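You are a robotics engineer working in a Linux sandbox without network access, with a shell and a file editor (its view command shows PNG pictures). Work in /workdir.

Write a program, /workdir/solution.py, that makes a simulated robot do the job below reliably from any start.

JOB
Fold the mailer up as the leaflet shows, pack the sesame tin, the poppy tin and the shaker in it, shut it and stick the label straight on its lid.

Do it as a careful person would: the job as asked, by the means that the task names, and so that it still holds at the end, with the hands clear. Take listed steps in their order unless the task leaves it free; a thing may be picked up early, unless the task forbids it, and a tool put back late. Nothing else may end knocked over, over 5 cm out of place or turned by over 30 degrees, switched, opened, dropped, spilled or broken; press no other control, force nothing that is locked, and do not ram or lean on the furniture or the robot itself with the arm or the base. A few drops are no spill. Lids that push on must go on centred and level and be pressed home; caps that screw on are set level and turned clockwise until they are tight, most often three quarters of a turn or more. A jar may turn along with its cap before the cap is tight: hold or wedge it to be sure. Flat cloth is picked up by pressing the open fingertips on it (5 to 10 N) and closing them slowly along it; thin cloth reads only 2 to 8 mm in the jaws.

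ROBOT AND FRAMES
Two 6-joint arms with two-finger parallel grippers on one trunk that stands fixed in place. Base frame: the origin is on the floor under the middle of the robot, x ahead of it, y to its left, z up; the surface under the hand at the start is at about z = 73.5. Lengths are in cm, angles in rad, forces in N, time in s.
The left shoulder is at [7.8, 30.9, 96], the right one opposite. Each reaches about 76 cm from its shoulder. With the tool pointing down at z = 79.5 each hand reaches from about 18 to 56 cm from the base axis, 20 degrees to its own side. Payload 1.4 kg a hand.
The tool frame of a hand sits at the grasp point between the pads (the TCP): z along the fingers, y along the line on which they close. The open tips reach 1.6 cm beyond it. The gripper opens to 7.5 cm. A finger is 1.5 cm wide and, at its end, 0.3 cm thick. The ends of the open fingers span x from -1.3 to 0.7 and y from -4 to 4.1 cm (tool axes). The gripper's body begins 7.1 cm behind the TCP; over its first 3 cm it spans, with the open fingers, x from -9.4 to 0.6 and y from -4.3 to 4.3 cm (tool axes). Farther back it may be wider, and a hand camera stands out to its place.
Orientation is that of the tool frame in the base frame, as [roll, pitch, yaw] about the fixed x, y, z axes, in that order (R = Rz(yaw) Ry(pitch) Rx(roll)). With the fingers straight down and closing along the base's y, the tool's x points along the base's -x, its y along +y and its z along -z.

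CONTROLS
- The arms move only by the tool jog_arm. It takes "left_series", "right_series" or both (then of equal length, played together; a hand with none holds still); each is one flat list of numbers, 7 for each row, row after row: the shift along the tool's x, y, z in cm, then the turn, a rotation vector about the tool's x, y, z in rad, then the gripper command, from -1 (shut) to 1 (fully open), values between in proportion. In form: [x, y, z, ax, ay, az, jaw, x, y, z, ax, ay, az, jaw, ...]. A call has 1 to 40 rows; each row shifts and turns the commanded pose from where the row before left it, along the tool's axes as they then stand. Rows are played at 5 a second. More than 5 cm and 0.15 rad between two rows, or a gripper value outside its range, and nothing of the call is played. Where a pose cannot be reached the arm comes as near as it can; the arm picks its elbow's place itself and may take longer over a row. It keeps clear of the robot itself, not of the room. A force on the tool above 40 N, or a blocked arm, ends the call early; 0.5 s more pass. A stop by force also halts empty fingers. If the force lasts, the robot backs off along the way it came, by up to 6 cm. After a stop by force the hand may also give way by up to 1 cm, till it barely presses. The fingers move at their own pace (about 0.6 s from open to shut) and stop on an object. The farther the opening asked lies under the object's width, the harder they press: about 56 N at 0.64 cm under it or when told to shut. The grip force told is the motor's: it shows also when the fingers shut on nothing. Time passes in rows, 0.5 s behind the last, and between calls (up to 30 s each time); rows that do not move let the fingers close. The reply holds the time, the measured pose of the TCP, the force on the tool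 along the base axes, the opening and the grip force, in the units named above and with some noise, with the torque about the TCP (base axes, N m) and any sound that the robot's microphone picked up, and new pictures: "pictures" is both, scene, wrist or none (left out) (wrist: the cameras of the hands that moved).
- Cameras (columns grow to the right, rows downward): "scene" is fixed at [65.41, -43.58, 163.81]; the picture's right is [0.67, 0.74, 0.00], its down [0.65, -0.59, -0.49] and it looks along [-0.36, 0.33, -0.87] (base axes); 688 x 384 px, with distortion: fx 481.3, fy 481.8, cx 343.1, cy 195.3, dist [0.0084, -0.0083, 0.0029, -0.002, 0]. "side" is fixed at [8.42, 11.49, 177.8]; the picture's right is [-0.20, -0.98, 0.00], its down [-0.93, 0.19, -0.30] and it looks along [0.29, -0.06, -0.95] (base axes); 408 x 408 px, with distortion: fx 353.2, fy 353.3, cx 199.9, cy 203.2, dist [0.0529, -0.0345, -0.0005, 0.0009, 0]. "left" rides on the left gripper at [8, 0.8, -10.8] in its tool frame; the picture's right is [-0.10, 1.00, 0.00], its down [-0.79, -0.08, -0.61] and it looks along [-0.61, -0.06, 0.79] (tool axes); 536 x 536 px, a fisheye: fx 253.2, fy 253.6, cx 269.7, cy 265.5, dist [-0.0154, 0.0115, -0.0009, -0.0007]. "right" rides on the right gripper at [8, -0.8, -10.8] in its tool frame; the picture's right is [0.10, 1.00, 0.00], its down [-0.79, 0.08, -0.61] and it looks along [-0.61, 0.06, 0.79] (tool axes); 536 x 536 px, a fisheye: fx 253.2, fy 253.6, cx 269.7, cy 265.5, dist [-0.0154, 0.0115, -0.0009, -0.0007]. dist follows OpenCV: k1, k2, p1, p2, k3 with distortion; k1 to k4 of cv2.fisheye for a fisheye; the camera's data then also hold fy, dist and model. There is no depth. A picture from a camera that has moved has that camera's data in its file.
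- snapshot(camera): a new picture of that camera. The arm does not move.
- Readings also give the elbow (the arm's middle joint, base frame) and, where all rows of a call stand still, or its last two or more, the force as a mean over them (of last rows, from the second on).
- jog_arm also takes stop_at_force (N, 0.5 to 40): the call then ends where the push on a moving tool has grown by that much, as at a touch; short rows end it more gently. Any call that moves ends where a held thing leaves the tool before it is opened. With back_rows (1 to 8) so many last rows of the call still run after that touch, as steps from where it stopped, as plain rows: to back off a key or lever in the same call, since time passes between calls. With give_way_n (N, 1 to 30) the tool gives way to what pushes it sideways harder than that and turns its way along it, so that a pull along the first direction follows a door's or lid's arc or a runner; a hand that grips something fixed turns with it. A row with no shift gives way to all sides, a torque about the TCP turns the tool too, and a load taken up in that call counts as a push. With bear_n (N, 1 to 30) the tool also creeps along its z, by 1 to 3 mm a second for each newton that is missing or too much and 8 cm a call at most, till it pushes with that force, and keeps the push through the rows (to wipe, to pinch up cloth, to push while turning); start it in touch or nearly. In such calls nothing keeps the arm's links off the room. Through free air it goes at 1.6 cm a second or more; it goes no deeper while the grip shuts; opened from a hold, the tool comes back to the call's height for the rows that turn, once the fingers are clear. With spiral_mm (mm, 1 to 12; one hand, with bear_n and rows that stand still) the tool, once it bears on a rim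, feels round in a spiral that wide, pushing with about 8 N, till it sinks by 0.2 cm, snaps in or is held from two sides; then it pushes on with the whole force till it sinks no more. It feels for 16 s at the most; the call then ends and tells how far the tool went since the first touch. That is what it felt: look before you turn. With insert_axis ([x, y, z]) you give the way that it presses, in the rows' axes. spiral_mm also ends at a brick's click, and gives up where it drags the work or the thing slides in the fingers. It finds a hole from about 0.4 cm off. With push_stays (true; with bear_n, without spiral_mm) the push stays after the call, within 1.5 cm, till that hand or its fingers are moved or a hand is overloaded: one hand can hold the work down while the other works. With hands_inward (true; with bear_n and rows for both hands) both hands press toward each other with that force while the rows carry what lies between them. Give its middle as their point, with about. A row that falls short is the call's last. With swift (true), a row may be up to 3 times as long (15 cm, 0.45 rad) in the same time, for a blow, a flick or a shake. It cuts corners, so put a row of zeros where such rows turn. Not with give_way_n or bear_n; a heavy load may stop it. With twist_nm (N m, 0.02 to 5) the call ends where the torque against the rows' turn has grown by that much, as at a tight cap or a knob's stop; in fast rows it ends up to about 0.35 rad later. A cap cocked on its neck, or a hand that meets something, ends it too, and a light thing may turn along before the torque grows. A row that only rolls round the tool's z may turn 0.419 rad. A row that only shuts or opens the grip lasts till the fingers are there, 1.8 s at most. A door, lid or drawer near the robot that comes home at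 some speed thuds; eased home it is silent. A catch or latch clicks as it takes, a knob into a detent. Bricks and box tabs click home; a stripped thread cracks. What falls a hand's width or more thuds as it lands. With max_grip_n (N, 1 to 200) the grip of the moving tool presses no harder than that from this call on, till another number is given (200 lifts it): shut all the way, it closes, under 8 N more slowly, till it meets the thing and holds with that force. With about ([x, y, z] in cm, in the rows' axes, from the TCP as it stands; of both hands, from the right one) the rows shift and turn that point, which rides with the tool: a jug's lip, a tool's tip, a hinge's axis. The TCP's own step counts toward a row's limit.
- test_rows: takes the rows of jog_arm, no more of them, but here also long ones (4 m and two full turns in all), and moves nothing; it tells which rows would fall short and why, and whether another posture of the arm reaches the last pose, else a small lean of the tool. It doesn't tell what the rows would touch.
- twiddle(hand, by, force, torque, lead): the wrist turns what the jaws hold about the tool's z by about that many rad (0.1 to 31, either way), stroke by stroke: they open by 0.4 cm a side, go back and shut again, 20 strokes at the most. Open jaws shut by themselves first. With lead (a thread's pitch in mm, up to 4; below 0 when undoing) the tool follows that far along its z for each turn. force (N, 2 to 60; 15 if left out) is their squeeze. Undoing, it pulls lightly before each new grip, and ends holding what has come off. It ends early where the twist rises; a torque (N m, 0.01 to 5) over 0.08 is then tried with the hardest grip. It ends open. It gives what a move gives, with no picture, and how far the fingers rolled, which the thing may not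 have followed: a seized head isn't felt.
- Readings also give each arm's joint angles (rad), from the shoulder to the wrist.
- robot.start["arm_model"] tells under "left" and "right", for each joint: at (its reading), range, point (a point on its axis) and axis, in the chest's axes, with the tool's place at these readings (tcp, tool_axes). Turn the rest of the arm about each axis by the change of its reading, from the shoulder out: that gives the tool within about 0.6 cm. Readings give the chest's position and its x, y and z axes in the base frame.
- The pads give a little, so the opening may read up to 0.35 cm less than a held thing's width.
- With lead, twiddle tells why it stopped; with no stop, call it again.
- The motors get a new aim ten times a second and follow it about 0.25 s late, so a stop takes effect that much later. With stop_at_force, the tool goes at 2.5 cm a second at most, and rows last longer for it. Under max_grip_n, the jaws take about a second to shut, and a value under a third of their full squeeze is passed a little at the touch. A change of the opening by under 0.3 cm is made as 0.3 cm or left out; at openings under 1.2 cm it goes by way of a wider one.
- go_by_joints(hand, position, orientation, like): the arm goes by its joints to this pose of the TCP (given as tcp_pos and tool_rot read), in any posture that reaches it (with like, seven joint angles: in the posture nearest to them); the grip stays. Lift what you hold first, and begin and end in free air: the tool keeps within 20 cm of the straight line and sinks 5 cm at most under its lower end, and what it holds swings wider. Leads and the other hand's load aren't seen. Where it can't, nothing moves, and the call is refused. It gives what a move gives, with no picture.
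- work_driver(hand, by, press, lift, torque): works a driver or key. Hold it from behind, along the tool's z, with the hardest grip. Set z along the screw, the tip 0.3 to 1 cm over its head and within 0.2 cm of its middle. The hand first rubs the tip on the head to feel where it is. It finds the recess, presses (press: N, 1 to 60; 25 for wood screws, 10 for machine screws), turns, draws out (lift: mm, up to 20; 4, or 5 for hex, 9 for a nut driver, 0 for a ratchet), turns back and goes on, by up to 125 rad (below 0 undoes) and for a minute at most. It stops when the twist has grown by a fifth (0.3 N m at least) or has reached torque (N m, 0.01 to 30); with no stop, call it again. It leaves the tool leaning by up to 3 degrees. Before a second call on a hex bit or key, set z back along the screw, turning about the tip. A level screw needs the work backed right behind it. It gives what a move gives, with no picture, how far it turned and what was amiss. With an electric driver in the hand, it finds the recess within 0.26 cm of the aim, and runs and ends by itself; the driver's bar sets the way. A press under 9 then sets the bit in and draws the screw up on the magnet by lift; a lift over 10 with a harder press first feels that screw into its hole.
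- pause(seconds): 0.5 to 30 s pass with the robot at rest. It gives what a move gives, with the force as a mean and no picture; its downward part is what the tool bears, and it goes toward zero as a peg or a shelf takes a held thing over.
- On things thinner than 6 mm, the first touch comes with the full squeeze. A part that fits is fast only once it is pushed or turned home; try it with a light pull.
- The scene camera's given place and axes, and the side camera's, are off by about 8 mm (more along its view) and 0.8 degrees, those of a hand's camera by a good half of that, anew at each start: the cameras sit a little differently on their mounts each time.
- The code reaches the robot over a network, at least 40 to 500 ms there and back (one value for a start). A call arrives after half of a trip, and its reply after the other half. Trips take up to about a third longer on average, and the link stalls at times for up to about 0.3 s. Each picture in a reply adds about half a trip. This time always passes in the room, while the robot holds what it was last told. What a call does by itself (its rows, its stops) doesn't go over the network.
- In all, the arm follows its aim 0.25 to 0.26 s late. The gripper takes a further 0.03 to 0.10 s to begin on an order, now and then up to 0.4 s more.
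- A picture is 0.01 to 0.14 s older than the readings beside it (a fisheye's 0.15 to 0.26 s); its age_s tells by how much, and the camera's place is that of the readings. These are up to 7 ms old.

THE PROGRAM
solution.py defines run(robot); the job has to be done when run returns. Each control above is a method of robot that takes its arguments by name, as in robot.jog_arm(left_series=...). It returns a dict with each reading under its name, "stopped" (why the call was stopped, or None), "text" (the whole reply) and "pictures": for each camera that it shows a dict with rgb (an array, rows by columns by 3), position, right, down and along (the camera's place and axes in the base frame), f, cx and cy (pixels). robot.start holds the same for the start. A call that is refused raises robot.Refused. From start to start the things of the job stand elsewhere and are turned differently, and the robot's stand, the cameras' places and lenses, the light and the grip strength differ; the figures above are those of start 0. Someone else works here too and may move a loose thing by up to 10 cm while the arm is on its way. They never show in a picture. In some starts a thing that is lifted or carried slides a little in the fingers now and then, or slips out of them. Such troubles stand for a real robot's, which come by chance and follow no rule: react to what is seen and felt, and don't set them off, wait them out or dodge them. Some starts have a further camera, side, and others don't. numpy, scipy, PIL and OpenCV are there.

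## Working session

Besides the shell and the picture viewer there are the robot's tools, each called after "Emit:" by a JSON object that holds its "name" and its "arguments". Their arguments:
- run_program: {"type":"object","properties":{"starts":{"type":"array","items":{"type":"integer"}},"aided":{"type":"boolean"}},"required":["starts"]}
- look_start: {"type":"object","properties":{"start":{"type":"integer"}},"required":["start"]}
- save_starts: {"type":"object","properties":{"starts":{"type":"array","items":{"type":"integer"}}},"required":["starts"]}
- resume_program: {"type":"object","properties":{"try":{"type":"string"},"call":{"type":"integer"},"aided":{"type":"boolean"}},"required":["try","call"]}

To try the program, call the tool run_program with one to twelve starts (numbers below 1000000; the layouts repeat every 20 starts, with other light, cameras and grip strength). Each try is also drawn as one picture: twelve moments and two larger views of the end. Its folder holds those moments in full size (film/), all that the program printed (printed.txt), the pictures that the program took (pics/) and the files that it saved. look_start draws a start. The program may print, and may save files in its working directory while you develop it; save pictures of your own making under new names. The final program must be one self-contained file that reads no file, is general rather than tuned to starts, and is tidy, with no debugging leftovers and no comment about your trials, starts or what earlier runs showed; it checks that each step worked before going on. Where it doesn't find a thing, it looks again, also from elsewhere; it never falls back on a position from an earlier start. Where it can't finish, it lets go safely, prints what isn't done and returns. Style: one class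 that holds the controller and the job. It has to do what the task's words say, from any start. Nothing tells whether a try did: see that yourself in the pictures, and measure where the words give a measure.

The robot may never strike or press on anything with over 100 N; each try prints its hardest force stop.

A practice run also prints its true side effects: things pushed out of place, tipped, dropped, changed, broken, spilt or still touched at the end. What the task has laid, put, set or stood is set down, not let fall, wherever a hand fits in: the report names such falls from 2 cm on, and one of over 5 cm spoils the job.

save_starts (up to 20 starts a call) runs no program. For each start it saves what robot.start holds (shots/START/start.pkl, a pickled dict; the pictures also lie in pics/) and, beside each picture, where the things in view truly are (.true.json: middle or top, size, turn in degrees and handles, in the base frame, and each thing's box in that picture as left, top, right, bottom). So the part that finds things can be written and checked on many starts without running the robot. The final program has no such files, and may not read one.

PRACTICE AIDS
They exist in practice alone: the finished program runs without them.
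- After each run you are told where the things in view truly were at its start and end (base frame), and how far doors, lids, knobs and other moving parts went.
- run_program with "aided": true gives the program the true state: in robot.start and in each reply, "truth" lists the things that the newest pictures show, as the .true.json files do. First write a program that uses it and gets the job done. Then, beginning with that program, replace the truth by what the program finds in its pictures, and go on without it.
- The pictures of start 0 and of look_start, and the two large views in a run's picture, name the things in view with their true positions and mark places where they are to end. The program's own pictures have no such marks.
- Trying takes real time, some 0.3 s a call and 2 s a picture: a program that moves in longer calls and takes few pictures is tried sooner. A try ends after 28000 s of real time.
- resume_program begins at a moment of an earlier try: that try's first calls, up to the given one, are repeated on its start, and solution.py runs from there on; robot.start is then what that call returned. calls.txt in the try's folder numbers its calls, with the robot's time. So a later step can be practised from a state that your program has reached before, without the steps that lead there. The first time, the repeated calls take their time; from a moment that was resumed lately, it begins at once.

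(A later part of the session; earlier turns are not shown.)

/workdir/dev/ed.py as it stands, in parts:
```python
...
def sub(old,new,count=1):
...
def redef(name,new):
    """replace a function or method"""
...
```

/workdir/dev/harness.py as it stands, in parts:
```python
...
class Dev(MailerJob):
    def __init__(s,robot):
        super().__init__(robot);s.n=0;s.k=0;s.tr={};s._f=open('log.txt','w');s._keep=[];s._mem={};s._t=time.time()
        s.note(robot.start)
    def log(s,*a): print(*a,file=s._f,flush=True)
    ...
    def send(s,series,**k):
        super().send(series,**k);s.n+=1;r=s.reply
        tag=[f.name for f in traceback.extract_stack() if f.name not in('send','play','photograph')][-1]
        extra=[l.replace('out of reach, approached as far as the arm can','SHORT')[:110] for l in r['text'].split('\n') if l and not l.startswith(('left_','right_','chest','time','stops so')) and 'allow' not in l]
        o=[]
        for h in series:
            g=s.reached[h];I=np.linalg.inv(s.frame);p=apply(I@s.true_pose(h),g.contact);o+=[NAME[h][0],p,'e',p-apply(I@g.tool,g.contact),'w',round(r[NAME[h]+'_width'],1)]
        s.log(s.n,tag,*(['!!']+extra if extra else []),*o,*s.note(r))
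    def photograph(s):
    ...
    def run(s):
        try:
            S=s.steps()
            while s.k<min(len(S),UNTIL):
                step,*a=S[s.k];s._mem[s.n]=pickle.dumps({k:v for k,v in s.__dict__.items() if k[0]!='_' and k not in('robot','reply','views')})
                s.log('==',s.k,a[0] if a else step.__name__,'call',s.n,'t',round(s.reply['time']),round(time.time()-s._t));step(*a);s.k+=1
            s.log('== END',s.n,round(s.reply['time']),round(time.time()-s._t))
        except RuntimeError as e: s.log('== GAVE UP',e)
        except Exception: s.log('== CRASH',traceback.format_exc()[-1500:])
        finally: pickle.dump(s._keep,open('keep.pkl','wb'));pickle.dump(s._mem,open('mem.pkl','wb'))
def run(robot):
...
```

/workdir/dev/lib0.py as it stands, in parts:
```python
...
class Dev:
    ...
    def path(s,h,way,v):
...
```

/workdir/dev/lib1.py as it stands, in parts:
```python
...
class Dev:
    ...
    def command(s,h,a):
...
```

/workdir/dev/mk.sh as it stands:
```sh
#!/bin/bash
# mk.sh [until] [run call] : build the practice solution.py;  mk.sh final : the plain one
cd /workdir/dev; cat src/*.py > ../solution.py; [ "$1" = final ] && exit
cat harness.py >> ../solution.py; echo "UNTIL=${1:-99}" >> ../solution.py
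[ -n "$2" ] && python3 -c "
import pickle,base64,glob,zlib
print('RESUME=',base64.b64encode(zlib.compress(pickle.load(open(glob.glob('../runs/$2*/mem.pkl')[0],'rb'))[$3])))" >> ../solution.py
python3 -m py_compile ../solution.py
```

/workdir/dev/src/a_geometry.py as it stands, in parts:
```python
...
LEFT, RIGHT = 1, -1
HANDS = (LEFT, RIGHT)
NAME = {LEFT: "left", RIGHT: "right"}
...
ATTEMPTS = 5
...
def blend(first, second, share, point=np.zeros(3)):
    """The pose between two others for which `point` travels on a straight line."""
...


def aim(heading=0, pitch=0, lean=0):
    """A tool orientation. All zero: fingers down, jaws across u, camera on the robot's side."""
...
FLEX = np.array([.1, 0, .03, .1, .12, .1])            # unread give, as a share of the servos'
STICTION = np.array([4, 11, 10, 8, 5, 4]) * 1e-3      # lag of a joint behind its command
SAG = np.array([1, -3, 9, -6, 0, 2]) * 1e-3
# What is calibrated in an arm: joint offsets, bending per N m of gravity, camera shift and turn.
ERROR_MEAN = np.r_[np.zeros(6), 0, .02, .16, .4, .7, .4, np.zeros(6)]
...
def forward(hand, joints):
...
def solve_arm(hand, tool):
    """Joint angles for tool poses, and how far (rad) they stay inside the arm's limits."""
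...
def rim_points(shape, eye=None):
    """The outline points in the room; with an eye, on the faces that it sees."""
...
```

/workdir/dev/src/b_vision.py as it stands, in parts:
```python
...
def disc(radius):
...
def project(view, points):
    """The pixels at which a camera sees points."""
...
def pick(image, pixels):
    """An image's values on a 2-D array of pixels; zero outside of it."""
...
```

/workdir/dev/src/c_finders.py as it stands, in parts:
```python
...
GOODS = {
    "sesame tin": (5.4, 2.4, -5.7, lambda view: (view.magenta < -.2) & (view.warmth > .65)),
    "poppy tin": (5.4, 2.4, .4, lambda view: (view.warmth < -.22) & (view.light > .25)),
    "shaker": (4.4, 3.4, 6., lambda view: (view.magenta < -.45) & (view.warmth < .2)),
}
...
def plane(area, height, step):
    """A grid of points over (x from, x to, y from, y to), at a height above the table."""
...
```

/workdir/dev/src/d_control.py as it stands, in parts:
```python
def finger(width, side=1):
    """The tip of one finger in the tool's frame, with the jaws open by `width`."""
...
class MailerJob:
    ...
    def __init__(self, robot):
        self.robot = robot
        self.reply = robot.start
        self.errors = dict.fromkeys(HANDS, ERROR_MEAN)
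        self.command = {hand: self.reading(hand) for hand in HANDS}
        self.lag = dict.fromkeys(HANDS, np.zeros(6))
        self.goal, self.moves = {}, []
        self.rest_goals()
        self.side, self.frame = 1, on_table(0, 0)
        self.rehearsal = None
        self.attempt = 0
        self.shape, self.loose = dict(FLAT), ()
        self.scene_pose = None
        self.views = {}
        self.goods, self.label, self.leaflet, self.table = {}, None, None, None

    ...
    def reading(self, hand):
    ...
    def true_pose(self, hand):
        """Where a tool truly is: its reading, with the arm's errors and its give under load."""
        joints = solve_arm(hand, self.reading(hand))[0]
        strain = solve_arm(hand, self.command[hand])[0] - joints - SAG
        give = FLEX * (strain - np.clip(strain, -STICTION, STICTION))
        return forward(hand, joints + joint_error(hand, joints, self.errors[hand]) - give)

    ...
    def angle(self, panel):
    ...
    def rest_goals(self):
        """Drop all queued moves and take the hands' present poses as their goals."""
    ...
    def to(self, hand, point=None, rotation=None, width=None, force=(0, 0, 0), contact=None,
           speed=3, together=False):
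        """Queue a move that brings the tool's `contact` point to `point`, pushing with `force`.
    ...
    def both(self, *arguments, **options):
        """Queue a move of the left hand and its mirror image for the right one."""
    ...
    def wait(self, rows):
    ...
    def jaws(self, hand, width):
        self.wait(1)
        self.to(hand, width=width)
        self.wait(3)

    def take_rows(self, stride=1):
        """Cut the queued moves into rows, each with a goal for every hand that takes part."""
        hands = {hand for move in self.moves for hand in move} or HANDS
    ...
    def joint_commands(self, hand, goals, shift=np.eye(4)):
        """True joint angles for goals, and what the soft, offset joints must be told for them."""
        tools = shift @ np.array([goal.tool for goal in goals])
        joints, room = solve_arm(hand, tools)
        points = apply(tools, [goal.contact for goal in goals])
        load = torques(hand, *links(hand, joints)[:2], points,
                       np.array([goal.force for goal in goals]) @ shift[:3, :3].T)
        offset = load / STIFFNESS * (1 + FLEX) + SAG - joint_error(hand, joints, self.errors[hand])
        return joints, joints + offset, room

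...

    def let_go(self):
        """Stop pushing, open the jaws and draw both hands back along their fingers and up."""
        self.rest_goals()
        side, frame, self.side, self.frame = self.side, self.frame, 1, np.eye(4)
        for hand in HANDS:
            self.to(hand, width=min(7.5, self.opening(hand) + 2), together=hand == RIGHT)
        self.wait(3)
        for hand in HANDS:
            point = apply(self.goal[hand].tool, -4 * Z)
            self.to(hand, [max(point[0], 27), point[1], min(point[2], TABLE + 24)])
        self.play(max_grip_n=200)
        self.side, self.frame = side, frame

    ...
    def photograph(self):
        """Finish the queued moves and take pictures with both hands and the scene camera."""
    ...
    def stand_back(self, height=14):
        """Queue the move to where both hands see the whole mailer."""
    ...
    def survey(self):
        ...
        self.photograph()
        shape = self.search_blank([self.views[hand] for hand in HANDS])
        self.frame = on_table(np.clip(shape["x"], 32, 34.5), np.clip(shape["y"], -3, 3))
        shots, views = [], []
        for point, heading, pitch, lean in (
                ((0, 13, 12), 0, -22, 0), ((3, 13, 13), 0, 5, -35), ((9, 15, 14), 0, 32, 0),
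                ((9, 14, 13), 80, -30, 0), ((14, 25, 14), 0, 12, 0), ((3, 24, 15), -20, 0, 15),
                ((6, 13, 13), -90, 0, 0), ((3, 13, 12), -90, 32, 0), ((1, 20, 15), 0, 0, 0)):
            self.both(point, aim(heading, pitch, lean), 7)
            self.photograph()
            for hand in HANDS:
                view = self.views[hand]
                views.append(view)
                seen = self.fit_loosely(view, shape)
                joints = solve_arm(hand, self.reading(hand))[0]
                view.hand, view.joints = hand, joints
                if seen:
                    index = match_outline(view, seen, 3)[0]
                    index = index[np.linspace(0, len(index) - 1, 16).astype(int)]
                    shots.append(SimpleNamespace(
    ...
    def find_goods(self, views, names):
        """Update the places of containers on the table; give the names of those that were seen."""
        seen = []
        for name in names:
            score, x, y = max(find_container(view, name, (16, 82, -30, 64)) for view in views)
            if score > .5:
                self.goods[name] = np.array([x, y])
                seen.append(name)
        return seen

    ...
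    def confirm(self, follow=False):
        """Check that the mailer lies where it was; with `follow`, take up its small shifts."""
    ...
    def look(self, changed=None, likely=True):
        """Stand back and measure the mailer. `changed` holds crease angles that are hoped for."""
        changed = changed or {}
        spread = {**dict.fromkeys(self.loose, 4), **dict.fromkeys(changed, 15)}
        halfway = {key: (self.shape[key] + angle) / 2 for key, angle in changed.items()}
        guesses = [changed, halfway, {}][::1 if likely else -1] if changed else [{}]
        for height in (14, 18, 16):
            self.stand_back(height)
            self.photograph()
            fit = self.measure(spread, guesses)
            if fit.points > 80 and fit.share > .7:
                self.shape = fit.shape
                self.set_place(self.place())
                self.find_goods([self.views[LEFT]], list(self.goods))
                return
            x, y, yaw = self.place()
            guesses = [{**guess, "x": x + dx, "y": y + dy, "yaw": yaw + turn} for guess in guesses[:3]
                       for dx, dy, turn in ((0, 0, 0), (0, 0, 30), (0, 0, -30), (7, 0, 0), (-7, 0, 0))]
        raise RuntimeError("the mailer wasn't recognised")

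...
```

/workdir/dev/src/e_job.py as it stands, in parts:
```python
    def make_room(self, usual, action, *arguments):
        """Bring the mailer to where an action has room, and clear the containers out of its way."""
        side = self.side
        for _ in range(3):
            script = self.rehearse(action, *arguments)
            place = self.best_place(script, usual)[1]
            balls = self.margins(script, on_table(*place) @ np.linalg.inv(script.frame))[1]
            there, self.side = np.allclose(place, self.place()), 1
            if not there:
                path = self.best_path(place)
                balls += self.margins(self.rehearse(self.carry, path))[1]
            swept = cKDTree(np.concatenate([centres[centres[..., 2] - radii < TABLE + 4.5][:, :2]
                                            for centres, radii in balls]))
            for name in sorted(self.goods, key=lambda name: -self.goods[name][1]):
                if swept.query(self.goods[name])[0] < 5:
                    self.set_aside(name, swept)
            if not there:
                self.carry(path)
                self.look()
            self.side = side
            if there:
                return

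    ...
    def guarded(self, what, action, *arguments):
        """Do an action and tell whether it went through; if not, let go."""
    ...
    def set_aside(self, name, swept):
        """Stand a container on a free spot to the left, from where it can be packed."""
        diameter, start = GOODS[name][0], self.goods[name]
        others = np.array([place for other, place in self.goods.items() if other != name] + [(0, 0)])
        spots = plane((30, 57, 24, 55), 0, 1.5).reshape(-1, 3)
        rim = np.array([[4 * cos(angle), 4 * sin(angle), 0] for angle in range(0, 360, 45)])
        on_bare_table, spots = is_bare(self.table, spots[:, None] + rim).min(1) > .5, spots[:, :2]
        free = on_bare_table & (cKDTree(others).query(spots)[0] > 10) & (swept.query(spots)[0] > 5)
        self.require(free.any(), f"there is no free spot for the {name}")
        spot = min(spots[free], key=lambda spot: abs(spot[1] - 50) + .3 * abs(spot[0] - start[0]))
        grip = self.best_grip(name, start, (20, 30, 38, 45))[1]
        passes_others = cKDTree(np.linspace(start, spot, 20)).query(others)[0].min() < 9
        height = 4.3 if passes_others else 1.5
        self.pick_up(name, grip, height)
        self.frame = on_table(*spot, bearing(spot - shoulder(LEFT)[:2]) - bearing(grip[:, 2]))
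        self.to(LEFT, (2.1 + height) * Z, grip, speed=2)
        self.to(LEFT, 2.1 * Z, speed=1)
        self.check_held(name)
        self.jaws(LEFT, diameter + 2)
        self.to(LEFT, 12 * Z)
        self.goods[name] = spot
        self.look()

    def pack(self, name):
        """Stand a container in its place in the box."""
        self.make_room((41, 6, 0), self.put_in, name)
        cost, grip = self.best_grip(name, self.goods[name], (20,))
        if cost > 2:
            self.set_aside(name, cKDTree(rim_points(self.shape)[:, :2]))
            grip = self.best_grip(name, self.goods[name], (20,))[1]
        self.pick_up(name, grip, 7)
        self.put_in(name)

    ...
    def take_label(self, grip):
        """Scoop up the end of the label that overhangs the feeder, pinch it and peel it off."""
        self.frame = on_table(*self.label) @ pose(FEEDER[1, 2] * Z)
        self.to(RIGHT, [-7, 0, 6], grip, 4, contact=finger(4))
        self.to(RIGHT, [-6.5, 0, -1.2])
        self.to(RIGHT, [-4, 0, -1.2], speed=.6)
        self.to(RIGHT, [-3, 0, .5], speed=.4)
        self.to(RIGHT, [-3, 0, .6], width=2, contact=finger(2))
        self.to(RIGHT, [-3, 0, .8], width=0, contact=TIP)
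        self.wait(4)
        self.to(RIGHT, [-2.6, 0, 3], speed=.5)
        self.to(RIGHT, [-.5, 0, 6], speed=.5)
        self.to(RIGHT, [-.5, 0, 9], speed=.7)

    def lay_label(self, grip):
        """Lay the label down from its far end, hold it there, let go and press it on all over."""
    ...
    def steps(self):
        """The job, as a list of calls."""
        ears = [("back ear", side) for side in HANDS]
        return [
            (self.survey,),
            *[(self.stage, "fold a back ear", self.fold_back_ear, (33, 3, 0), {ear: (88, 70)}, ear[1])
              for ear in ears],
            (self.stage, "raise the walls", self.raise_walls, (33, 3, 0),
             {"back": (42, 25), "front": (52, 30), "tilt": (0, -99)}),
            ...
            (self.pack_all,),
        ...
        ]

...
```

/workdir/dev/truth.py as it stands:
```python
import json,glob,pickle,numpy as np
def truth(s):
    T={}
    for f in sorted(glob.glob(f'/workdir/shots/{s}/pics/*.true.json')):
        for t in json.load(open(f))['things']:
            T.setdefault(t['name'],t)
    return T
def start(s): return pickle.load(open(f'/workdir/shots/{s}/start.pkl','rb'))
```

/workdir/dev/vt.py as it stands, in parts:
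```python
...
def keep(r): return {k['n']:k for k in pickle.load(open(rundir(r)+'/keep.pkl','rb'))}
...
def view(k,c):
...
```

```bash
cd /workdir/dev; cat > /tmp/p.py <<'E'
import sys; sys.path.insert(0,'/workdir/dev')
from ed import *
redef('find_container','''
def roundness(view, grid, diameter, step):
    """For each point of a level grid, how well (0 to 1) a circle around it shows."""
    along_x, along_y = np.gradient(np.log(pick(view.rgb, project(view, grid)) + 10), step, axis=(0, 1))
    edges = np.sum((along_x + 1j * along_y) ** 2, 2)
    edges /= abs(edges) + .1
    span = np.arange(-int(3.2 / step), int(3.2 / step) + 1) * step
    offset = span[:, None] + 1j * span[None]
    ring = np.exp(-((abs(offset) - diameter / 2 + .15) / .25) ** 2 + 2j * np.angle(offset))
    ring /= abs(ring).sum()
    return sum(cv2.filter2D(part(edges), -1, part(ring)) for part in (np.real, np.imag))


def find_container(view, name, area, floor=0, step=.2):
    """A standing tin or shaker, by its colour and its two rims, as (how well it shows, x, y)."""
    diameter, height, _, marked = GOODS[name]
    top = plane(area, floor + height, step)
    near = disc(int((diameter / 2 + 1) / step)) * step ** 2
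    coloured = cv2.filter2D(pick(marked(view), project(view, top)), -1, near) > .6
    if not coloured.any():
        return 0, 0, 0
    score = coloured * (roundness(view, top, diameter, step)
                        + .7 * roundness(view, top - height * Z, diameter, step))
    best = np.unravel_index(score.argmax(), score.shape)
    return score[best], *top[best][:2]
''')
E
python3 /tmp/p.py; cat > t4.py <<'E'
from vt import *
K=keep(sys.argv[1])
for n,k in K.items():
    if n<11 or (n>82 and n<108):
        v=view(k,1);t=time.time();R=[np.array(find_container(v,g,(16,82,-30,64))) for g in GOODS];print(n,*[r-[0,*k['tr'][g][:2]] if r[0] else 0 for r,g in zip(R,('sesame','poppyt','shaker'))],round(time.time()-t,2))
E
OMP_NUM_THREADS=1 python3 t4.py 060
```

```text
1 [ 0.94 -1.9  -5.8 ] [ 0.88 -2.1  -4.2 ] [ 0.56 -0.6  -3.1 ] 0.3
2 [  0.2 -15.9  32.2] 0 0 0.12
3 0 0 [ 0.73  2.4  -2.1 ] 0.12
4 [ 0.54 -0.3  -3.2 ] [ 0.83 -1.1  -1.6 ] [ 0.81  1.2  -0.5 ] 0.25
5 [ 0.9  3.1 -3.6] [ 0.39  1.5  -2.4 ] [ 0.48  2.4  -3.1 ] 0.31
6 [ 1.  -1.5 -3.4] [ 0.96 -2.3  -1.2 ] [ 1.09 -0.2  -0.3 ] 0.25
7 [ 0.8 -4.3 -4.8] [ 0.85 -4.3  -2.8 ] [ 0.79 -1.6  -2.1 ] 0.3
8 [ 0.63 -1.1  -5.6 ] [ 1.  -1.1 -3.2] [ 1.06  1.2  -2.5 ] 0.25
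9 0 [ 0.65  1.9  -4.6 ] 0 0.13
10 [ 0.81 -2.9  -5.6 ] [ 0.89 -1.9  -3.6 ] 0 0.2
83 [ 1.02 -1.5   0.4 ] [ 0.88 -1.3  -0.  ] [ 0.86 -1.2  -0.  ] 0.31
84 [ 0.95 -0.7   0.2 ] 0 0 0.12
87 [ 1.13 -1.   -0.2 ] [ 0.9 -1.3 -0.2] [ 0.88 -1.2  -0.2 ] 0.29
88 [ 1.1 -0.8  0.2] 0 [ 0.48 -5.2  -1.4 ] 0.19
90 [  0.48  -4.6  -17.  ] 0 0 0.14
93 [ 1.  -0.7 -0.1] [ 0.89 -1.1  -0.  ] [ 0.91 -1.   -0.  ] 0.34
94 [ 0.97 -0.7  -0.1 ] [ 0.89 -0.9  -0.2 ] [ 0.92 -1.   -0.  ] 0.38
96 [ 0.97 -0.7  -0.2 ] [ 0.89 -1.1  -0.2 ] [ 0.77 -1.2  -0.2 ] 0.34
97 0 [ 0.93 -0.5   0.4 ] 0 0.18
99 [ 0.36 -0.3  -0.6 ] [  0.6   1.5 -15.7] 0 0.25
102 [ 1.03 -0.4  -0.2 ] [ 1.03 -0.5  -0.2 ] [ 0.77 -1.2  -0.2 ] 0.37
103 0 0 [ 0.93 -1.2  -0.  ] 0.15
105 [ 1.03 -0.6  -0.2 ] [ 1.03 -0.7  -0.2 ] [ 0.8 -1.2 -0.2] 0.31
106 0 0 [ 0.88 -1.2  -0.  ] 0.12
```

```bash
cd /workdir/dev; cat > /tmp/p.py <<'E'
import sys; sys.path.insert(0,'/workdir/dev')
from ed import *
sub("SAG = np.array([1, -3, 9, -6, 0, 2]) * 1e-3\n","")
sub(" - joints - SAG\n"," - joints\n")
sub("(1 + FLEX) + SAG - joint_error","(1 + FLEX) - joint_error")
sub("if score > .5:","if score > .62:")
sub("""        self.lag = dict.fromkeys(HANDS, np.zeros(6))
""","""        self.lag, self.trims = dict.fromkeys(HANDS, np.zeros(6)), 0
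""")
sub("""    def let_go(self):""",'''    def trim_command(self):
        """With both hands in free air, refine the commanded poses, which the robot doesn't tell."""
        self.trims += 1
        if self.trims <= 12:
            for hand in HANDS:
                settled = forward(hand, solve_arm(hand, self.reading(hand))[0] + .7 * self.lag[hand])
                self.command[hand] = blend(self.command[hand], settled, 1 / (self.trims + 1))

    def let_go(self):''')
sub("""        self.command = {hand: self.reading(hand) for hand in HANDS}
        self.rest_goals()
""","""        self.command, self.trims = {hand: self.reading(hand) for hand in HANDS}, 1
        self.rest_goals()
""")
sub("""            self.both(point, aim(heading, pitch, lean), 7)
            self.photograph()
""","""            self.both(point, aim(heading, pitch, lean), 7)
            self.photograph()
            self.trim_command()
""")
sub("""            self.stand_back(height)
            self.photograph()
""","""            self.stand_back(height)
            self.photograph()
            self.trim_command()
""")
sub("""        self.wait(3)
        self.confirm(follow=True)
""","""        self.wait(3)
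        self.shape["front"] = 83
        self.confirm(follow=True)
""")
sub("""    def pack(self, name):""",'''    def clear_table(self):
        """While the blank is flat, stand the containers in a row where they are in nobody's way."""
        for name in sorted(GOODS, key=lambda name: -self.goods[name][1]):
            for self.attempt in range(ATTEMPTS):
                if self.goods[name][1] < 42:
                    self.guarded(f"set the {name} aside", self.set_aside, name,
                                 cKDTree(rim_points(self.shape)[:, :2]))
                    self.look()

    def pack(self, name):''')
sub("""        self.goods[name] = spot
        self.look()
""","""        self.goods[name] = spot
""")
sub("""                    self.set_aside(name, swept)
""","""                    self.set_aside(name, swept)
                    self.look()
""")
sub("""            self.set_aside(name, cKDTree(rim_points(self.shape)[:, :2]))
""","""            self.set_aside(name, cKDTree(rim_points(self.shape)[:, :2]))
            self.look()
""")
sub("""            (self.survey,),
""","""            (self.survey,),
            (self.clear_table,),
""")
sub("""        self.to(RIGHT, [-7, 0, 6], grip, 4, contact=finger(4))
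""","""        self.to(RIGHT, [-7, 0, 6], grip, 4, contact=finger(4))
        self.photograph()
""")
sub("""        self.to(RIGHT, [-.5, 0, 9], speed=.7)
""","""        self.to(RIGHT, [-.5, 0, 9], speed=.7)
        self.photograph()
""")
sub("""        s.log(s.n,tag,""","""        s._calls.append({h:(s.command[h],s.reading(h),s.lag[h],s.reached[h].force,r[NAME[h]+'_width']) for h in series})
        s.log(s.n,tag,""")
sub("s._keep=[];","s._keep=[];s._calls=[];")
sub("finally: pickle.dump(","finally: pickle.dump(s._calls,open('calls.pkl','wb'));pickle.dump(")
E
python3 /tmp/p.py; ./mk.sh; python3 - <<'E'
import sys; sys.path.insert(0,'/workdir/dev')
from truth import *
import numpy as np
for s in range(20):
    T=truth(s); 
    print(s,*[(k[:3],*np.round(v['centre'][:2]).astype(int).tolist(),*([round((v['yaw']+270)%360-180)] if k in('mailer',) or 'label' in k else [])) for k,v in T.items() if 'centre' in v and 'now' not in v and 'feeder' not in k])
E
```

```text
0 ('mai', 28, -11, -12) ('ses', 55, 8) ('pop', 48, 32) ('sha', 46, 5) ('lab', 36, -40, 27)
1 ('mai', 26, 11, 0) ('ses', 57, 25) ('pop', 54, 40) ('sha', 36, 34) ('lab', 41, -25, 26)
2 ('mai', 41, -12, 29) ('ses', 65, 16) ('pop', 50, 25) ('sha', 60, 32) ('lab', 40, -41, 28)
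3 ('mai', 29, -7, 1) ('ses', 53, 18) ('pop', 35, 29) ('sha', 47, 31) ('lab', 49, -39, 19)
4 ('mai', 27, 7, 0) ('ses', 36, 43) ('pop', 33, 35) ('sha', 46, 35) ('lab', 35, -32, 27)
5 ('mai', 32, -2, 13) ('ses', 45, 27) ('pop', 64, 28) ('sha', 34, 28) ('lab', 45, -32, -15)
6 ('mai', 22, 0, 3) ('ses', 51, 25) ('pop', 40, 24) ('sha', 36, 39) ('lab', 32, -35, 29)
7 ('mai', 28, -4, -24) ('ses', 64, 11) ('pop', 34, 29) ('sha', 50, 25) ('lab', 48, -37, 7)
8 ('mai', 32, 2, -20) ('ses', 35, 33) ('pop', 53, 24) ('sha', 46, 34) ('lab', 43, -35, -30)
9 ('mai', 29, -2, -37) ('ses', 37, 39) ('pop', 52, 8) ('sha', 46, 31) ('lab', 34, -40, -1)
10 ('mai', 35, -11, 14) ('ses', 51, 29) ('pop', 57, 16) ('sha', 40, 22) ('lab', 35, -41, -15)
11 ('mai', 24, 4, 10) ('ses', 57, 20) ('pop', 44, 29) ('sha', 30, 40) ('lab', 38, -21, -38)
12 ('mai', 33, -6, -34) ('ses', 39, 32) ('pop', 52, 33) ('sha', 50, 16) ('lab', 51, -33, -31)
13 ('mai', 30, 0, -22) ('ses', 34, 28) ('pop', 48, 28) ('sha', 49, 39) ('lab', 31, -31, -16)
14 ('mai', 24, 1, -12) ('ses', 40, 25) ('pop', 43, 35) ('sha', 55, 33) ('lab', 37, -29, -33)
15 ('mai', 35, 6, -12) ('ses', 49, 31) ('pop', 61, 31) ('sha', 66, 39) ('lab', 59, -26, 7)
16 ('mai', 28, -2, 1) ('ses', 66, 25) ('pop', 55, 18) ('sha', 46, 28) ('lab', 48, -30, -12)
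17 ('mai', 35, 13, 11) ('ses', 67, 27) ('pop', 70, 38) ('sha', 47, 47) ('lab', 56, -16, 26)
18 ('mai', 31, -11, 5) ('ses', 53, 14) ('pop', 29, 17) ('sha', 43, 27) ('lab', 41, -34, -37)
19 ('mai', 38, 9, 14) ('ses', 49, 44) ('pop', 45, 33) ('sha', 64, 33) ('lab', 52, -18, 10)
```

Emit:
{"name": "run_program", "arguments": {"starts": [16,0,7,13], "aided": true}}

```text
start 16: the program ran to its end; ended at 682 s after 148 calls; force stops 0; side effects: none; picture: runs/061_start16/film.png
truly, at the start (base frame, cm): mailer middle [28.3, -1.7, 73.6], turned -89.0 degrees; sesame tin middle [66.3, 25.2, 74.7], turned -146.0 degrees; mailer inside top [28.7, -1.7, 73.8], turned -89.0 degrees; poppy tin middle [54.9, 18.0, 74.7], turned -46.0 degrees; shaker middle [45.6, 27.9, 75.2], turned 151.0 degrees; label middle [48.3, -29.9, 81.0], turned -102.0 degrees; mailer left inner wall middle [27.8, 18.5, 73.6], turned to 0.0 degrees (shut 90.0, open 0.0); mailer left wall top middle [27.9, 15.3, 73.6], turned to 0.0 degrees (shut 90.0, open 0.0); mailer left back ear middle [36.4, 11.5, 73.6], turned to 0.0 degrees (shut 90.0, open 0.0); mailer left outer wall middle [28.0, 12.1, 73.6], turned to 0.0 degrees (shut 90.0, open 0.0); mailer left lid wing middle [45.0, 10.5, 73.6], turned to 0.0 degrees (shut 90.0, open 0.0); mailer right outer wall middle [28.6, -15.4, 73.6], turned to 0.0 degrees (shut 90.0, open 0.0); mailer right front ear middle [20.2, -14.9, 73.6], turned to -0.0 degrees (shut 90.0, open 0.0); mailer front wall middle [19.8, -1.9, 73.6], turned to -0.0 degrees (shut 90.0, open 0.0); mailer right wall top middle [28.7, -18.7, 73.6], turned to 0.0 degrees (shut 90.0, open 0.0); mailer left front ear middle [19.6, 11.1, 73.6], turned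 to -0.0 degrees (shut 90.0, open 0.0)
truly, at the end (base frame, cm): mailer middle [42.1, 5.7, 73.6], turned -82.0 degrees; sesame tin middle [42.9, 0.1, 75.0], turned 135.0 degrees; mailer inside top [42.5, 5.7, 73.8], turned -82.0 degrees; poppy tin middle [42.4, 6.4, 75.0], turned -116.0 degrees; shaker middle [44.1, 11.1, 75.5], turned 65.0 degrees; label middle [42.8, 3.1, 79.4], turned -82.0 degrees; mailer left wall top middle [40.7, 16.1, 79.5], turned to 83.5 degrees (shut 90.0, open 0.0); mailer right wall top middle [43.6, -4.7, 79.5], turned to 85.3 degrees (shut 90.0, open 0.0); mailer right front ear middle [40.4, -5.2, 76.4], turned to 89.5 degrees (shut 90.0, open 0.0); mailer left outer wall middle [40.7, 16.4, 76.6], turned to 89.6 degrees (shut 90.0, open 0.0); mailer right outer wall middle [43.6, -5.1, 76.6], turned to 89.5 degrees (shut 90.0, open 0.0); mailer left inner wall middle [40.8, 15.7, 76.7], turned to 95.7 degrees (shut 90.0, open 0.0); mailer left front ear middle [37.6, 15.7, 76.4], turned to 89.5 degrees (shut 90.0, open 0.0); mailer left lid wing middle [40.9, 14.8, 77.1], turned to 103.2 degrees (shut 90.0, open 0.0); mailer right inner wall middle [43.5, -4.4, 76.7], turned to 93.9 degrees (shut 90.0, open 0.0); mailer left back ear middle [43.8, 16.5, 76.4], turned to 89.5 degrees (shut 90.0, open 0.0)
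truly, parts that move: mailer left inner wall turns from 90 (shut) to 0 (open) degrees: 0 at the start, 0 to 111.8 on the way, 95.7 at the end; mailer left wall top turns from 90 (shut) to 0 (open) degrees: 0 at the start, 0 to 84.7 on the way, 83.5 at the end; mailer left back ear turns from 90 (shut) to 0 (open) degrees: 0 at the start, 0 to 91.6 on the way, 89.5 at the end; mailer left outer wall turns from 90 (shut) to 0 (open) degrees: 0 at the start, -1.4 to 90.5 on the way, 89.6 at the end; mailer left lid wing turns from 90 (shut) to 0 (open) degrees: 0 at the start, 0 to 172 on the way, 103.2 at the end; mailer right outer wall turns from 90 (shut) to 0 (open) degrees: 0 at the start, -7.6 to 90.5 on the way, 89.5 at the end; mailer right front ear turns from 90 (shut) to 0 (open) degrees: -0 at the start, -13.2 to 172.1 on the way, 89.5 at the end; mailer front wall turns from 90 (shut) to 0 (open) degrees: -0 at the start, -0 to 138.7 on the way, 89.3 at the end
While trying to set the shaker aside: the shaker has moved

start 0: the program ran to its end; ended at 604 s after 138 calls; force stops 0; side effects: none; picture: runs/061_start0/film.png
truly, at the start (base frame, cm): mailer middle [27.8, -11.0, 73.6], turned -102.0 degrees; sesame tin middle [54.9, 8.4, 74.7], turned 28.0 degrees; mailer inside top [28.2, -11.1, 73.8], turned -102.0 degrees; poppy tin middle [47.6, 31.8, 74.7], turned 169.0 degrees; shaker middle [45.6, 5.2, 75.2], turned -57.0 degrees; label middle [36.1, -40.3, 81.0], turned -63.0 degrees; mailer right outer wall middle [25.0, -24.5, 73.6], turned to 0.0 degrees (shut 90.0, open 0.0); mailer right back ear middle [33.4, -25.5, 73.6], turned to 0.0 degrees (shut 90.0, open 0.0); mailer right wall top middle [24.3,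 -27.7, 73.6], turned to 0.0 degrees (shut 90.0, open 0.0); mailer back wall middle [36.2, -12.8, 73.6], turned to -0.0 degrees (shut 90.0, open 0.0); mailer right front ear middle [16.9, -22.0, 73.6], turned to -0.0 degrees (shut 90.0, open 0.0); mailer right inner wall middle [23.7, -30.8, 73.6], turned to 0.0 degrees (shut 90.0, open 0.0); mailer front wall middle [19.5, -9.3, 73.6], turned to 0.0 degrees (shut 90.0, open 0.0); mailer right lid wing middle [42.1, -26.1, 73.6], turned to 0.0 degrees (shut 90.0, open 0.0); mailer lid middle [44.4, -14.5, 73.6], turned to -0.0 degrees (shut 90.0, open 0.0); label feeder middle [39.5, -38.6, 77.2], turned -63.0 degrees
truly, at the end (base frame, cm): mailer middle [40.1, 8.7, 73.6], turned -89.0 degrees; sesame tin middle [37.5, 49.0, 74.7], turned 84.0 degrees; mailer inside top [40.5, 8.7, 73.8], turned -89.0 degrees; poppy tin middle [48.8, 49.3, 74.7], turned -169.0 degrees; shaker middle [42.3, 40.2, 75.2], turned -10.0 degrees; label middle [36.1, -40.3, 81.0], turned -63.0 degrees; mailer right inner wall middle [40.4, -10.9, 76.7], turned to 0.9 degrees (shut 90.0, open 0.0); mailer right wall top middle [40.3, -8.0, 75.6], turned to 0.8 degrees (shut 90.0, open 0.0); mailer left inner wall middle [39.9, 28.8, 74.5], turned to 0.4 degrees (shut 90.0, open 0.0); mailer right front ear middle [36.9, -1.5, 76.6], turned to 98.7 degrees (shut 90.0, open 0.0); mailer left wall top middle [39.9, 25.7, 74.2], turned to 0.2 degrees (shut 90.0, open 0.0); mailer right outer wall middle [40.3, -4.9, 74.6], turned to 18.7 degrees (shut 90.0, open 0.0); mailer left front ear middle [36.7, 19.2, 76.6], turned to 88.1 degrees (shut 90.0, open 0.0); mailer left outer wall middle [39.9, 22.4, 73.9], turned to 5.0 degrees (shut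 90.0, open 0.0); mailer right back ear middle [46.1, -1.7, 77.4], turned to 89.7 degrees (shut 90.0, open 0.0); mailer left back ear middle [45.8, 19.3, 77.4], turned to 88.6 degrees (shut 90.0, open 0.0)
truly, parts that move: mailer right outer wall turns from 90 (shut) to 0 (open) degrees: 0 at the start, -8.2 to 20.2 on the way, 18.7 at the end; mailer right back ear turns from 90 (shut) to 0 (open) degrees: 0 at the start, 0 to 91.3 on the way, 89.7 at the end; mailer right wall top turns from 90 (shut) to 0 (open) degrees: 0 at the start, 0 to 1.8 on the way, 0.8 at the end; mailer back wall turns from 90 (shut) to 0 (open) degrees: -0 at the start, -0 to 92.4 on the way, 45 at the end; mailer right front ear turns from 90 (shut) to 0 (open) degrees: -0 at the start, -10.9 to 172.1 on the way, 98.7 at the end; mailer right inner wall turns from 90 (shut) to 0 (open) degrees: 0 at the start, -0.1 to 1.3 on the way, 0.9 at the end; mailer front wall turns from 90 (shut) to 0 (open) degrees: 0 at the start, 0 to 138.7 on the way, 86.7 at the end; mailer right lid wing turns from 90 (shut) to 0 (open) degrees: 0 at the start, 0 to 0.1 on the way, 0.1 at the end
While trying to roll a side wall: the tabs didn't click
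While trying to roll a side wall: the tabs didn't click
While trying to roll a side wall: the tabs didn't click
While trying to roll a side wall: the tabs didn't click
While trying to roll a side wall: the tabs didn't click

start 7: the program ran to its end; ended at 627 s after 135 calls; force stops 1, the hardest at 40 N; side effects: none; picture: runs/061_start7/film.png
truly, at the start (base frame, cm): mailer middle [28.1, -4.4, 73.6], turned -114.0 degrees; sesame tin middle [63.5, 10.9, 74.7], turned 111.0 degrees; mailer inside top [28.4, -4.5, 73.8], turned -114.0 degrees; poppy tin middle [34.5, 29.2, 74.7], turned 3.0 degrees; shaker middle [50.5, 25.3, 75.2], turned 51.0 degrees; label middle [47.5, -36.8, 81.0], turned -83.0 degrees; mailer left inner wall middle [36.1, 14.1, 73.6], turned to 0.0 degrees (shut 90.0, open 0.0); mailer right back ear middle [30.6, -19.6, 73.6], turned to 0.0 degrees (shut 90.0, open 0.0); mailer back wall middle [35.9, -7.8, 73.6], turned to -0.0 degrees (shut 90.0, open 0.0); mailer left wall top middle [34.9, 11.2, 73.6], turned to 0.0 degrees (shut 90.0, open 0.0); mailer right outer wall middle [22.6, -17.0, 73.6], turned to 0.0 degrees (shut 90.0, open 0.0); mailer left outer wall middle [33.6, 8.2, 73.6], turned to 0.0 degrees (shut 90.0, open 0.0); mailer left front ear middle [25.5, 10.9, 73.6], turned to -0.0 degrees (shut 90.0, open 0.0); mailer right wall top middle [21.3, -19.9, 73.6], turned to 0.0 degrees (shut 90.0, open 0.0); mailer right lid wing middle [38.9, -22.0, 73.6], turned to 0.0 degrees (shut 90.0, open 0.0); mailer lid middle [43.6, -11.2, 73.6], turned to -0.0 degrees (shut 90.0, open 0.0)
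truly, at the end (base frame, cm): mailer middle [39.8, 8.2, 73.6], turned -88.0 degrees; sesame tin middle [54.2, 39.2, 74.7], turned 140.0 degrees; mailer inside top [40.2, 8.2, 73.8], turned -88.0 degrees; poppy tin middle [34.9, 49.8, 74.7], turned 37.0 degrees; shaker middle [49.5, 49.5, 75.2], turned 81.0 degrees; label middle [47.5, -36.8, 81.0], turned -83.0 degrees; mailer right inner wall middle [40.3, -11.5, 76.7], turned to 0.5 degrees (shut 90.0, open 0.0); mailer right wall top middle [40.2, -8.5, 75.6], turned to 0.2 degrees (shut 90.0, open 0.0); mailer left inner wall middle [39.2, 28.3, 73.7], turned to 0.4 degrees (shut 90.0, open 0.0); mailer left front ear middle [36.2, 18.6, 76.6], turned to 89.9 degrees (shut 90.0, open 0.0); mailer right front ear middle [36.7, -2.2, 76.6], turned to 95.0 degrees (shut 90.0, open 0.0); mailer left wall top middle [39.3, 25.2, 73.7], turned to 0.2 degrees (shut 90.0, open 0.0); mailer right outer wall middle [40.1, -5.4, 74.6], turned to 18.8 degrees (shut 90.0, open 0.0); mailer left outer wall middle [39.4, 21.9, 73.7], turned to 0.1 degrees (shut 90.0, open 0.0); mailer left back ear middle [45.3, 18.9, 77.4], turned to 88.3 degrees (shut 90.0, open 0.0); mailer right back ear middle [45.9, -2.2, 77.4], turned to 88.7 degrees (shut 90.0, open 0.0)
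truly, parts that move: mailer left inner wall turns from 90 (shut) to 0 (open) degrees: 0 at the start, 0 to 0.5 on the way, 0.4 at the end; mailer right back ear turns from 90 (shut) to 0 (open) degrees: 0 at the start, 0 to 92.1 on the way, 88.7 at the end; mailer back wall turns from 90 (shut) to 0 (open) degrees: -0 at the start, -0 to 92.4 on the way, 45.8 at the end; mailer left wall top turns from 90 (shut) to 0 (open) degrees: 0 at the start, 0 to 1 on the way, 0.2 at the end; mailer right outer wall turns from 90 (shut) to 0 (open) degrees: 0 at the start, 0 to 20.2 on the way, 18.8 at the end; mailer left outer wall turns from 90 (shut) to 0 (open) degrees: 0 at the start, 0 to 20.7 on the way, 0.1 at the end; mailer left front ear turns from 90 (shut) to 0 (open) degrees: -0 at the start, -15.5 to 172.1 on the way, 89.9 at the end; mailer right wall top turns from 90 (shut) to 0 (open) degrees: 0 at the start, 0 to 0.3 on the way, 0.2 at the end
While trying to roll a side wall: the tabs didn't click
While trying to roll a side wall: the tabs didn't click
While trying to roll a side wall: the tabs didn't click
While trying to roll a side wall: stopped in row 8 (left hand): the force on the tool passed its limit at 40 N (the readings are from after the stop); the commanded pose is now the measured one
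While trying to roll a side wall: the tabs didn't click

start 13: the program ran to its end; ended at 636 s after 134 calls; force stops 2, the hardest at 40 N; side effects: none; picture: runs/061_start13/film.png
truly, at the start (base frame, cm): mailer middle [30.4, 0.3, 73.6], turned -112.0 degrees; sesame tin middle [33.9, 27.6, 74.7], turned -176.0 degrees; mailer inside top [30.8, 0.1, 73.8], turned -112.0 degrees; poppy tin middle [48.3, 28.4, 74.7], turned 33.0 degrees; shaker middle [49.1, 38.8, 75.2], turned -1.0 degrees; label middle [31.3, -30.9, 81.0], turned -106.0 degrees; mailer left inner wall middle [38.1, 18.9, 73.6], turned to 0.0 degrees (shut 90.0, open 0.0); mailer left wall top middle [36.9, 16.0, 73.6], turned to 0.0 degrees (shut 90.0, open 0.0); mailer left outer wall middle [35.6, 13.0, 73.6], turned to 0.0 degrees (shut 90.0, open 0.0); mailer right outer wall middle [25.2, -12.5, 73.6], turned to 0.0 degrees (shut 90.0, open 0.0); mailer left front ear middle [27.6, 15.5, 73.6], turned to -0.0 degrees (shut 90.0, open 0.0); mailer right wall top middle [24.0, -15.5, 73.6], turned to 0.0 degrees (shut 90.0, open 0.0); mailer right front ear middle [17.7, -8.6, 73.6], turned to -0.0 degrees (shut 90.0, open 0.0); mailer right back ear middle [33.3, -15.0, 73.6], turned to 0.0 degrees (shut 90.0, open 0.0); mailer front wall middle [22.5, 3.5, 73.6], turned to 0.0 degrees (shut 90.0, open 0.0); mailer left back ear middle [43.1, 9.1, 73.6], turned to 0.0 degrees (shut 90.0, open 0.0)
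truly, at the end (base frame, cm): mailer middle [40.2, 8.2, 73.8], turned -81.0 degrees; sesame tin middle [30.4, 41.4, 74.7], turned 178.0 degrees; mailer inside top [40.6, 8.2, 74.0], turned -81.0 degrees; poppy tin middle [38.3, 49.1, 74.7], turned 66.0 degrees; shaker middle [49.2, 49.1, 75.2], turned 11.0 degrees; label middle [31.3, -30.9, 81.0], turned -106.0 degrees; mailer right inner wall middle [43.3, -11.3, 76.5], turned to 0.2 degrees (shut 90.0, open 0.0); mailer right wall top middle [42.8, -8.3, 75.5], turned to 0.0 degrees (shut 90.0, open 0.0); mailer right front ear middle [38.0, -2.4, 76.9], turned to 100.9 degrees (shut 90.0, open 0.0); mailer left inner wall middle [37.0, 28.1, 73.7], turned to 1.2 degrees (shut 90.0, open 0.0); mailer left wall top middle [37.5, 24.9, 73.7], turned to 1.2 degrees (shut 90.0, open 0.0); mailer left back ear middle [44.3, 19.4, 77.7], turned to 90.8 degrees (shut 90.0, open 0.0); mailer left front ear middle [34.9, 17.9, 77.2], turned to 90.4 degrees (shut 90.0, open 0.0); mailer right outer wall middle [42.3, -5.3, 74.5], turned to 18.8 degrees (shut 90.0, open 0.0); mailer left outer wall middle [38.0, 21.8, 73.9], turned to -3.7 degrees (shut 90.0, open 0.0); mailer left lid wing middle [51.9, 21.9, 82.1], turned to 0.4 degrees (shut 90.0, open 0.0)
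truly, parts that move: mailer left inner wall turns from 90 (shut) to 0 (open) degrees: 0 at the start, 0 to 1.2 on the way, 1.2 at the end; mailer left wall top turns from 90 (shut) to 0 (open) degrees: 0 at the start, 0 to 1.5 on the way, 1.2 at the end; mailer left outer wall turns from 90 (shut) to 0 (open) degrees: 0 at the start, -6.1 to 20.9 on the way, -3.7 at the end; mailer right outer wall turns from 90 (shut) to 0 (open) degrees: 0 at the start, 0 to 19.7 on the way, 18.8 at the end; mailer left front ear turns from 90 (shut) to 0 (open) degrees: -0 at the start, -6.9 to 172.1 on the way, 90.4 at the end; mailer right wall top turns from 90 (shut) to 0 (open) degrees: 0 at the start, -0.1 to 0.4 on the way, 0 at the end; mailer right front ear turns from 90 (shut) to 0 (open) degrees: -0 at the start, -6.9 to 172.1 on the way, 100.9 at the end; mailer right back ear turns from 90 (shut) to 0 (open) degrees: 0 at the start, 0 to 93 on the way, 91.2 at the end
While trying to set the sesame tin aside: stopped in row 5 (left hand): the force on the tool passed its limit at 40 N (the readings are from after the stop); the commanded pose is now the measured one
While trying to roll a side wall: the tabs didn't click
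While trying to roll a side wall: the tabs didn't click
While trying to roll a side wall: the tabs didn't click
While trying to roll a side wall: stopped in row 7 (left hand): the force on the tool passed its limit at 40 N (the readings are from after the stop); the commanded pose is now the measured one
While trying to roll a side wall: the tabs didn't click
```

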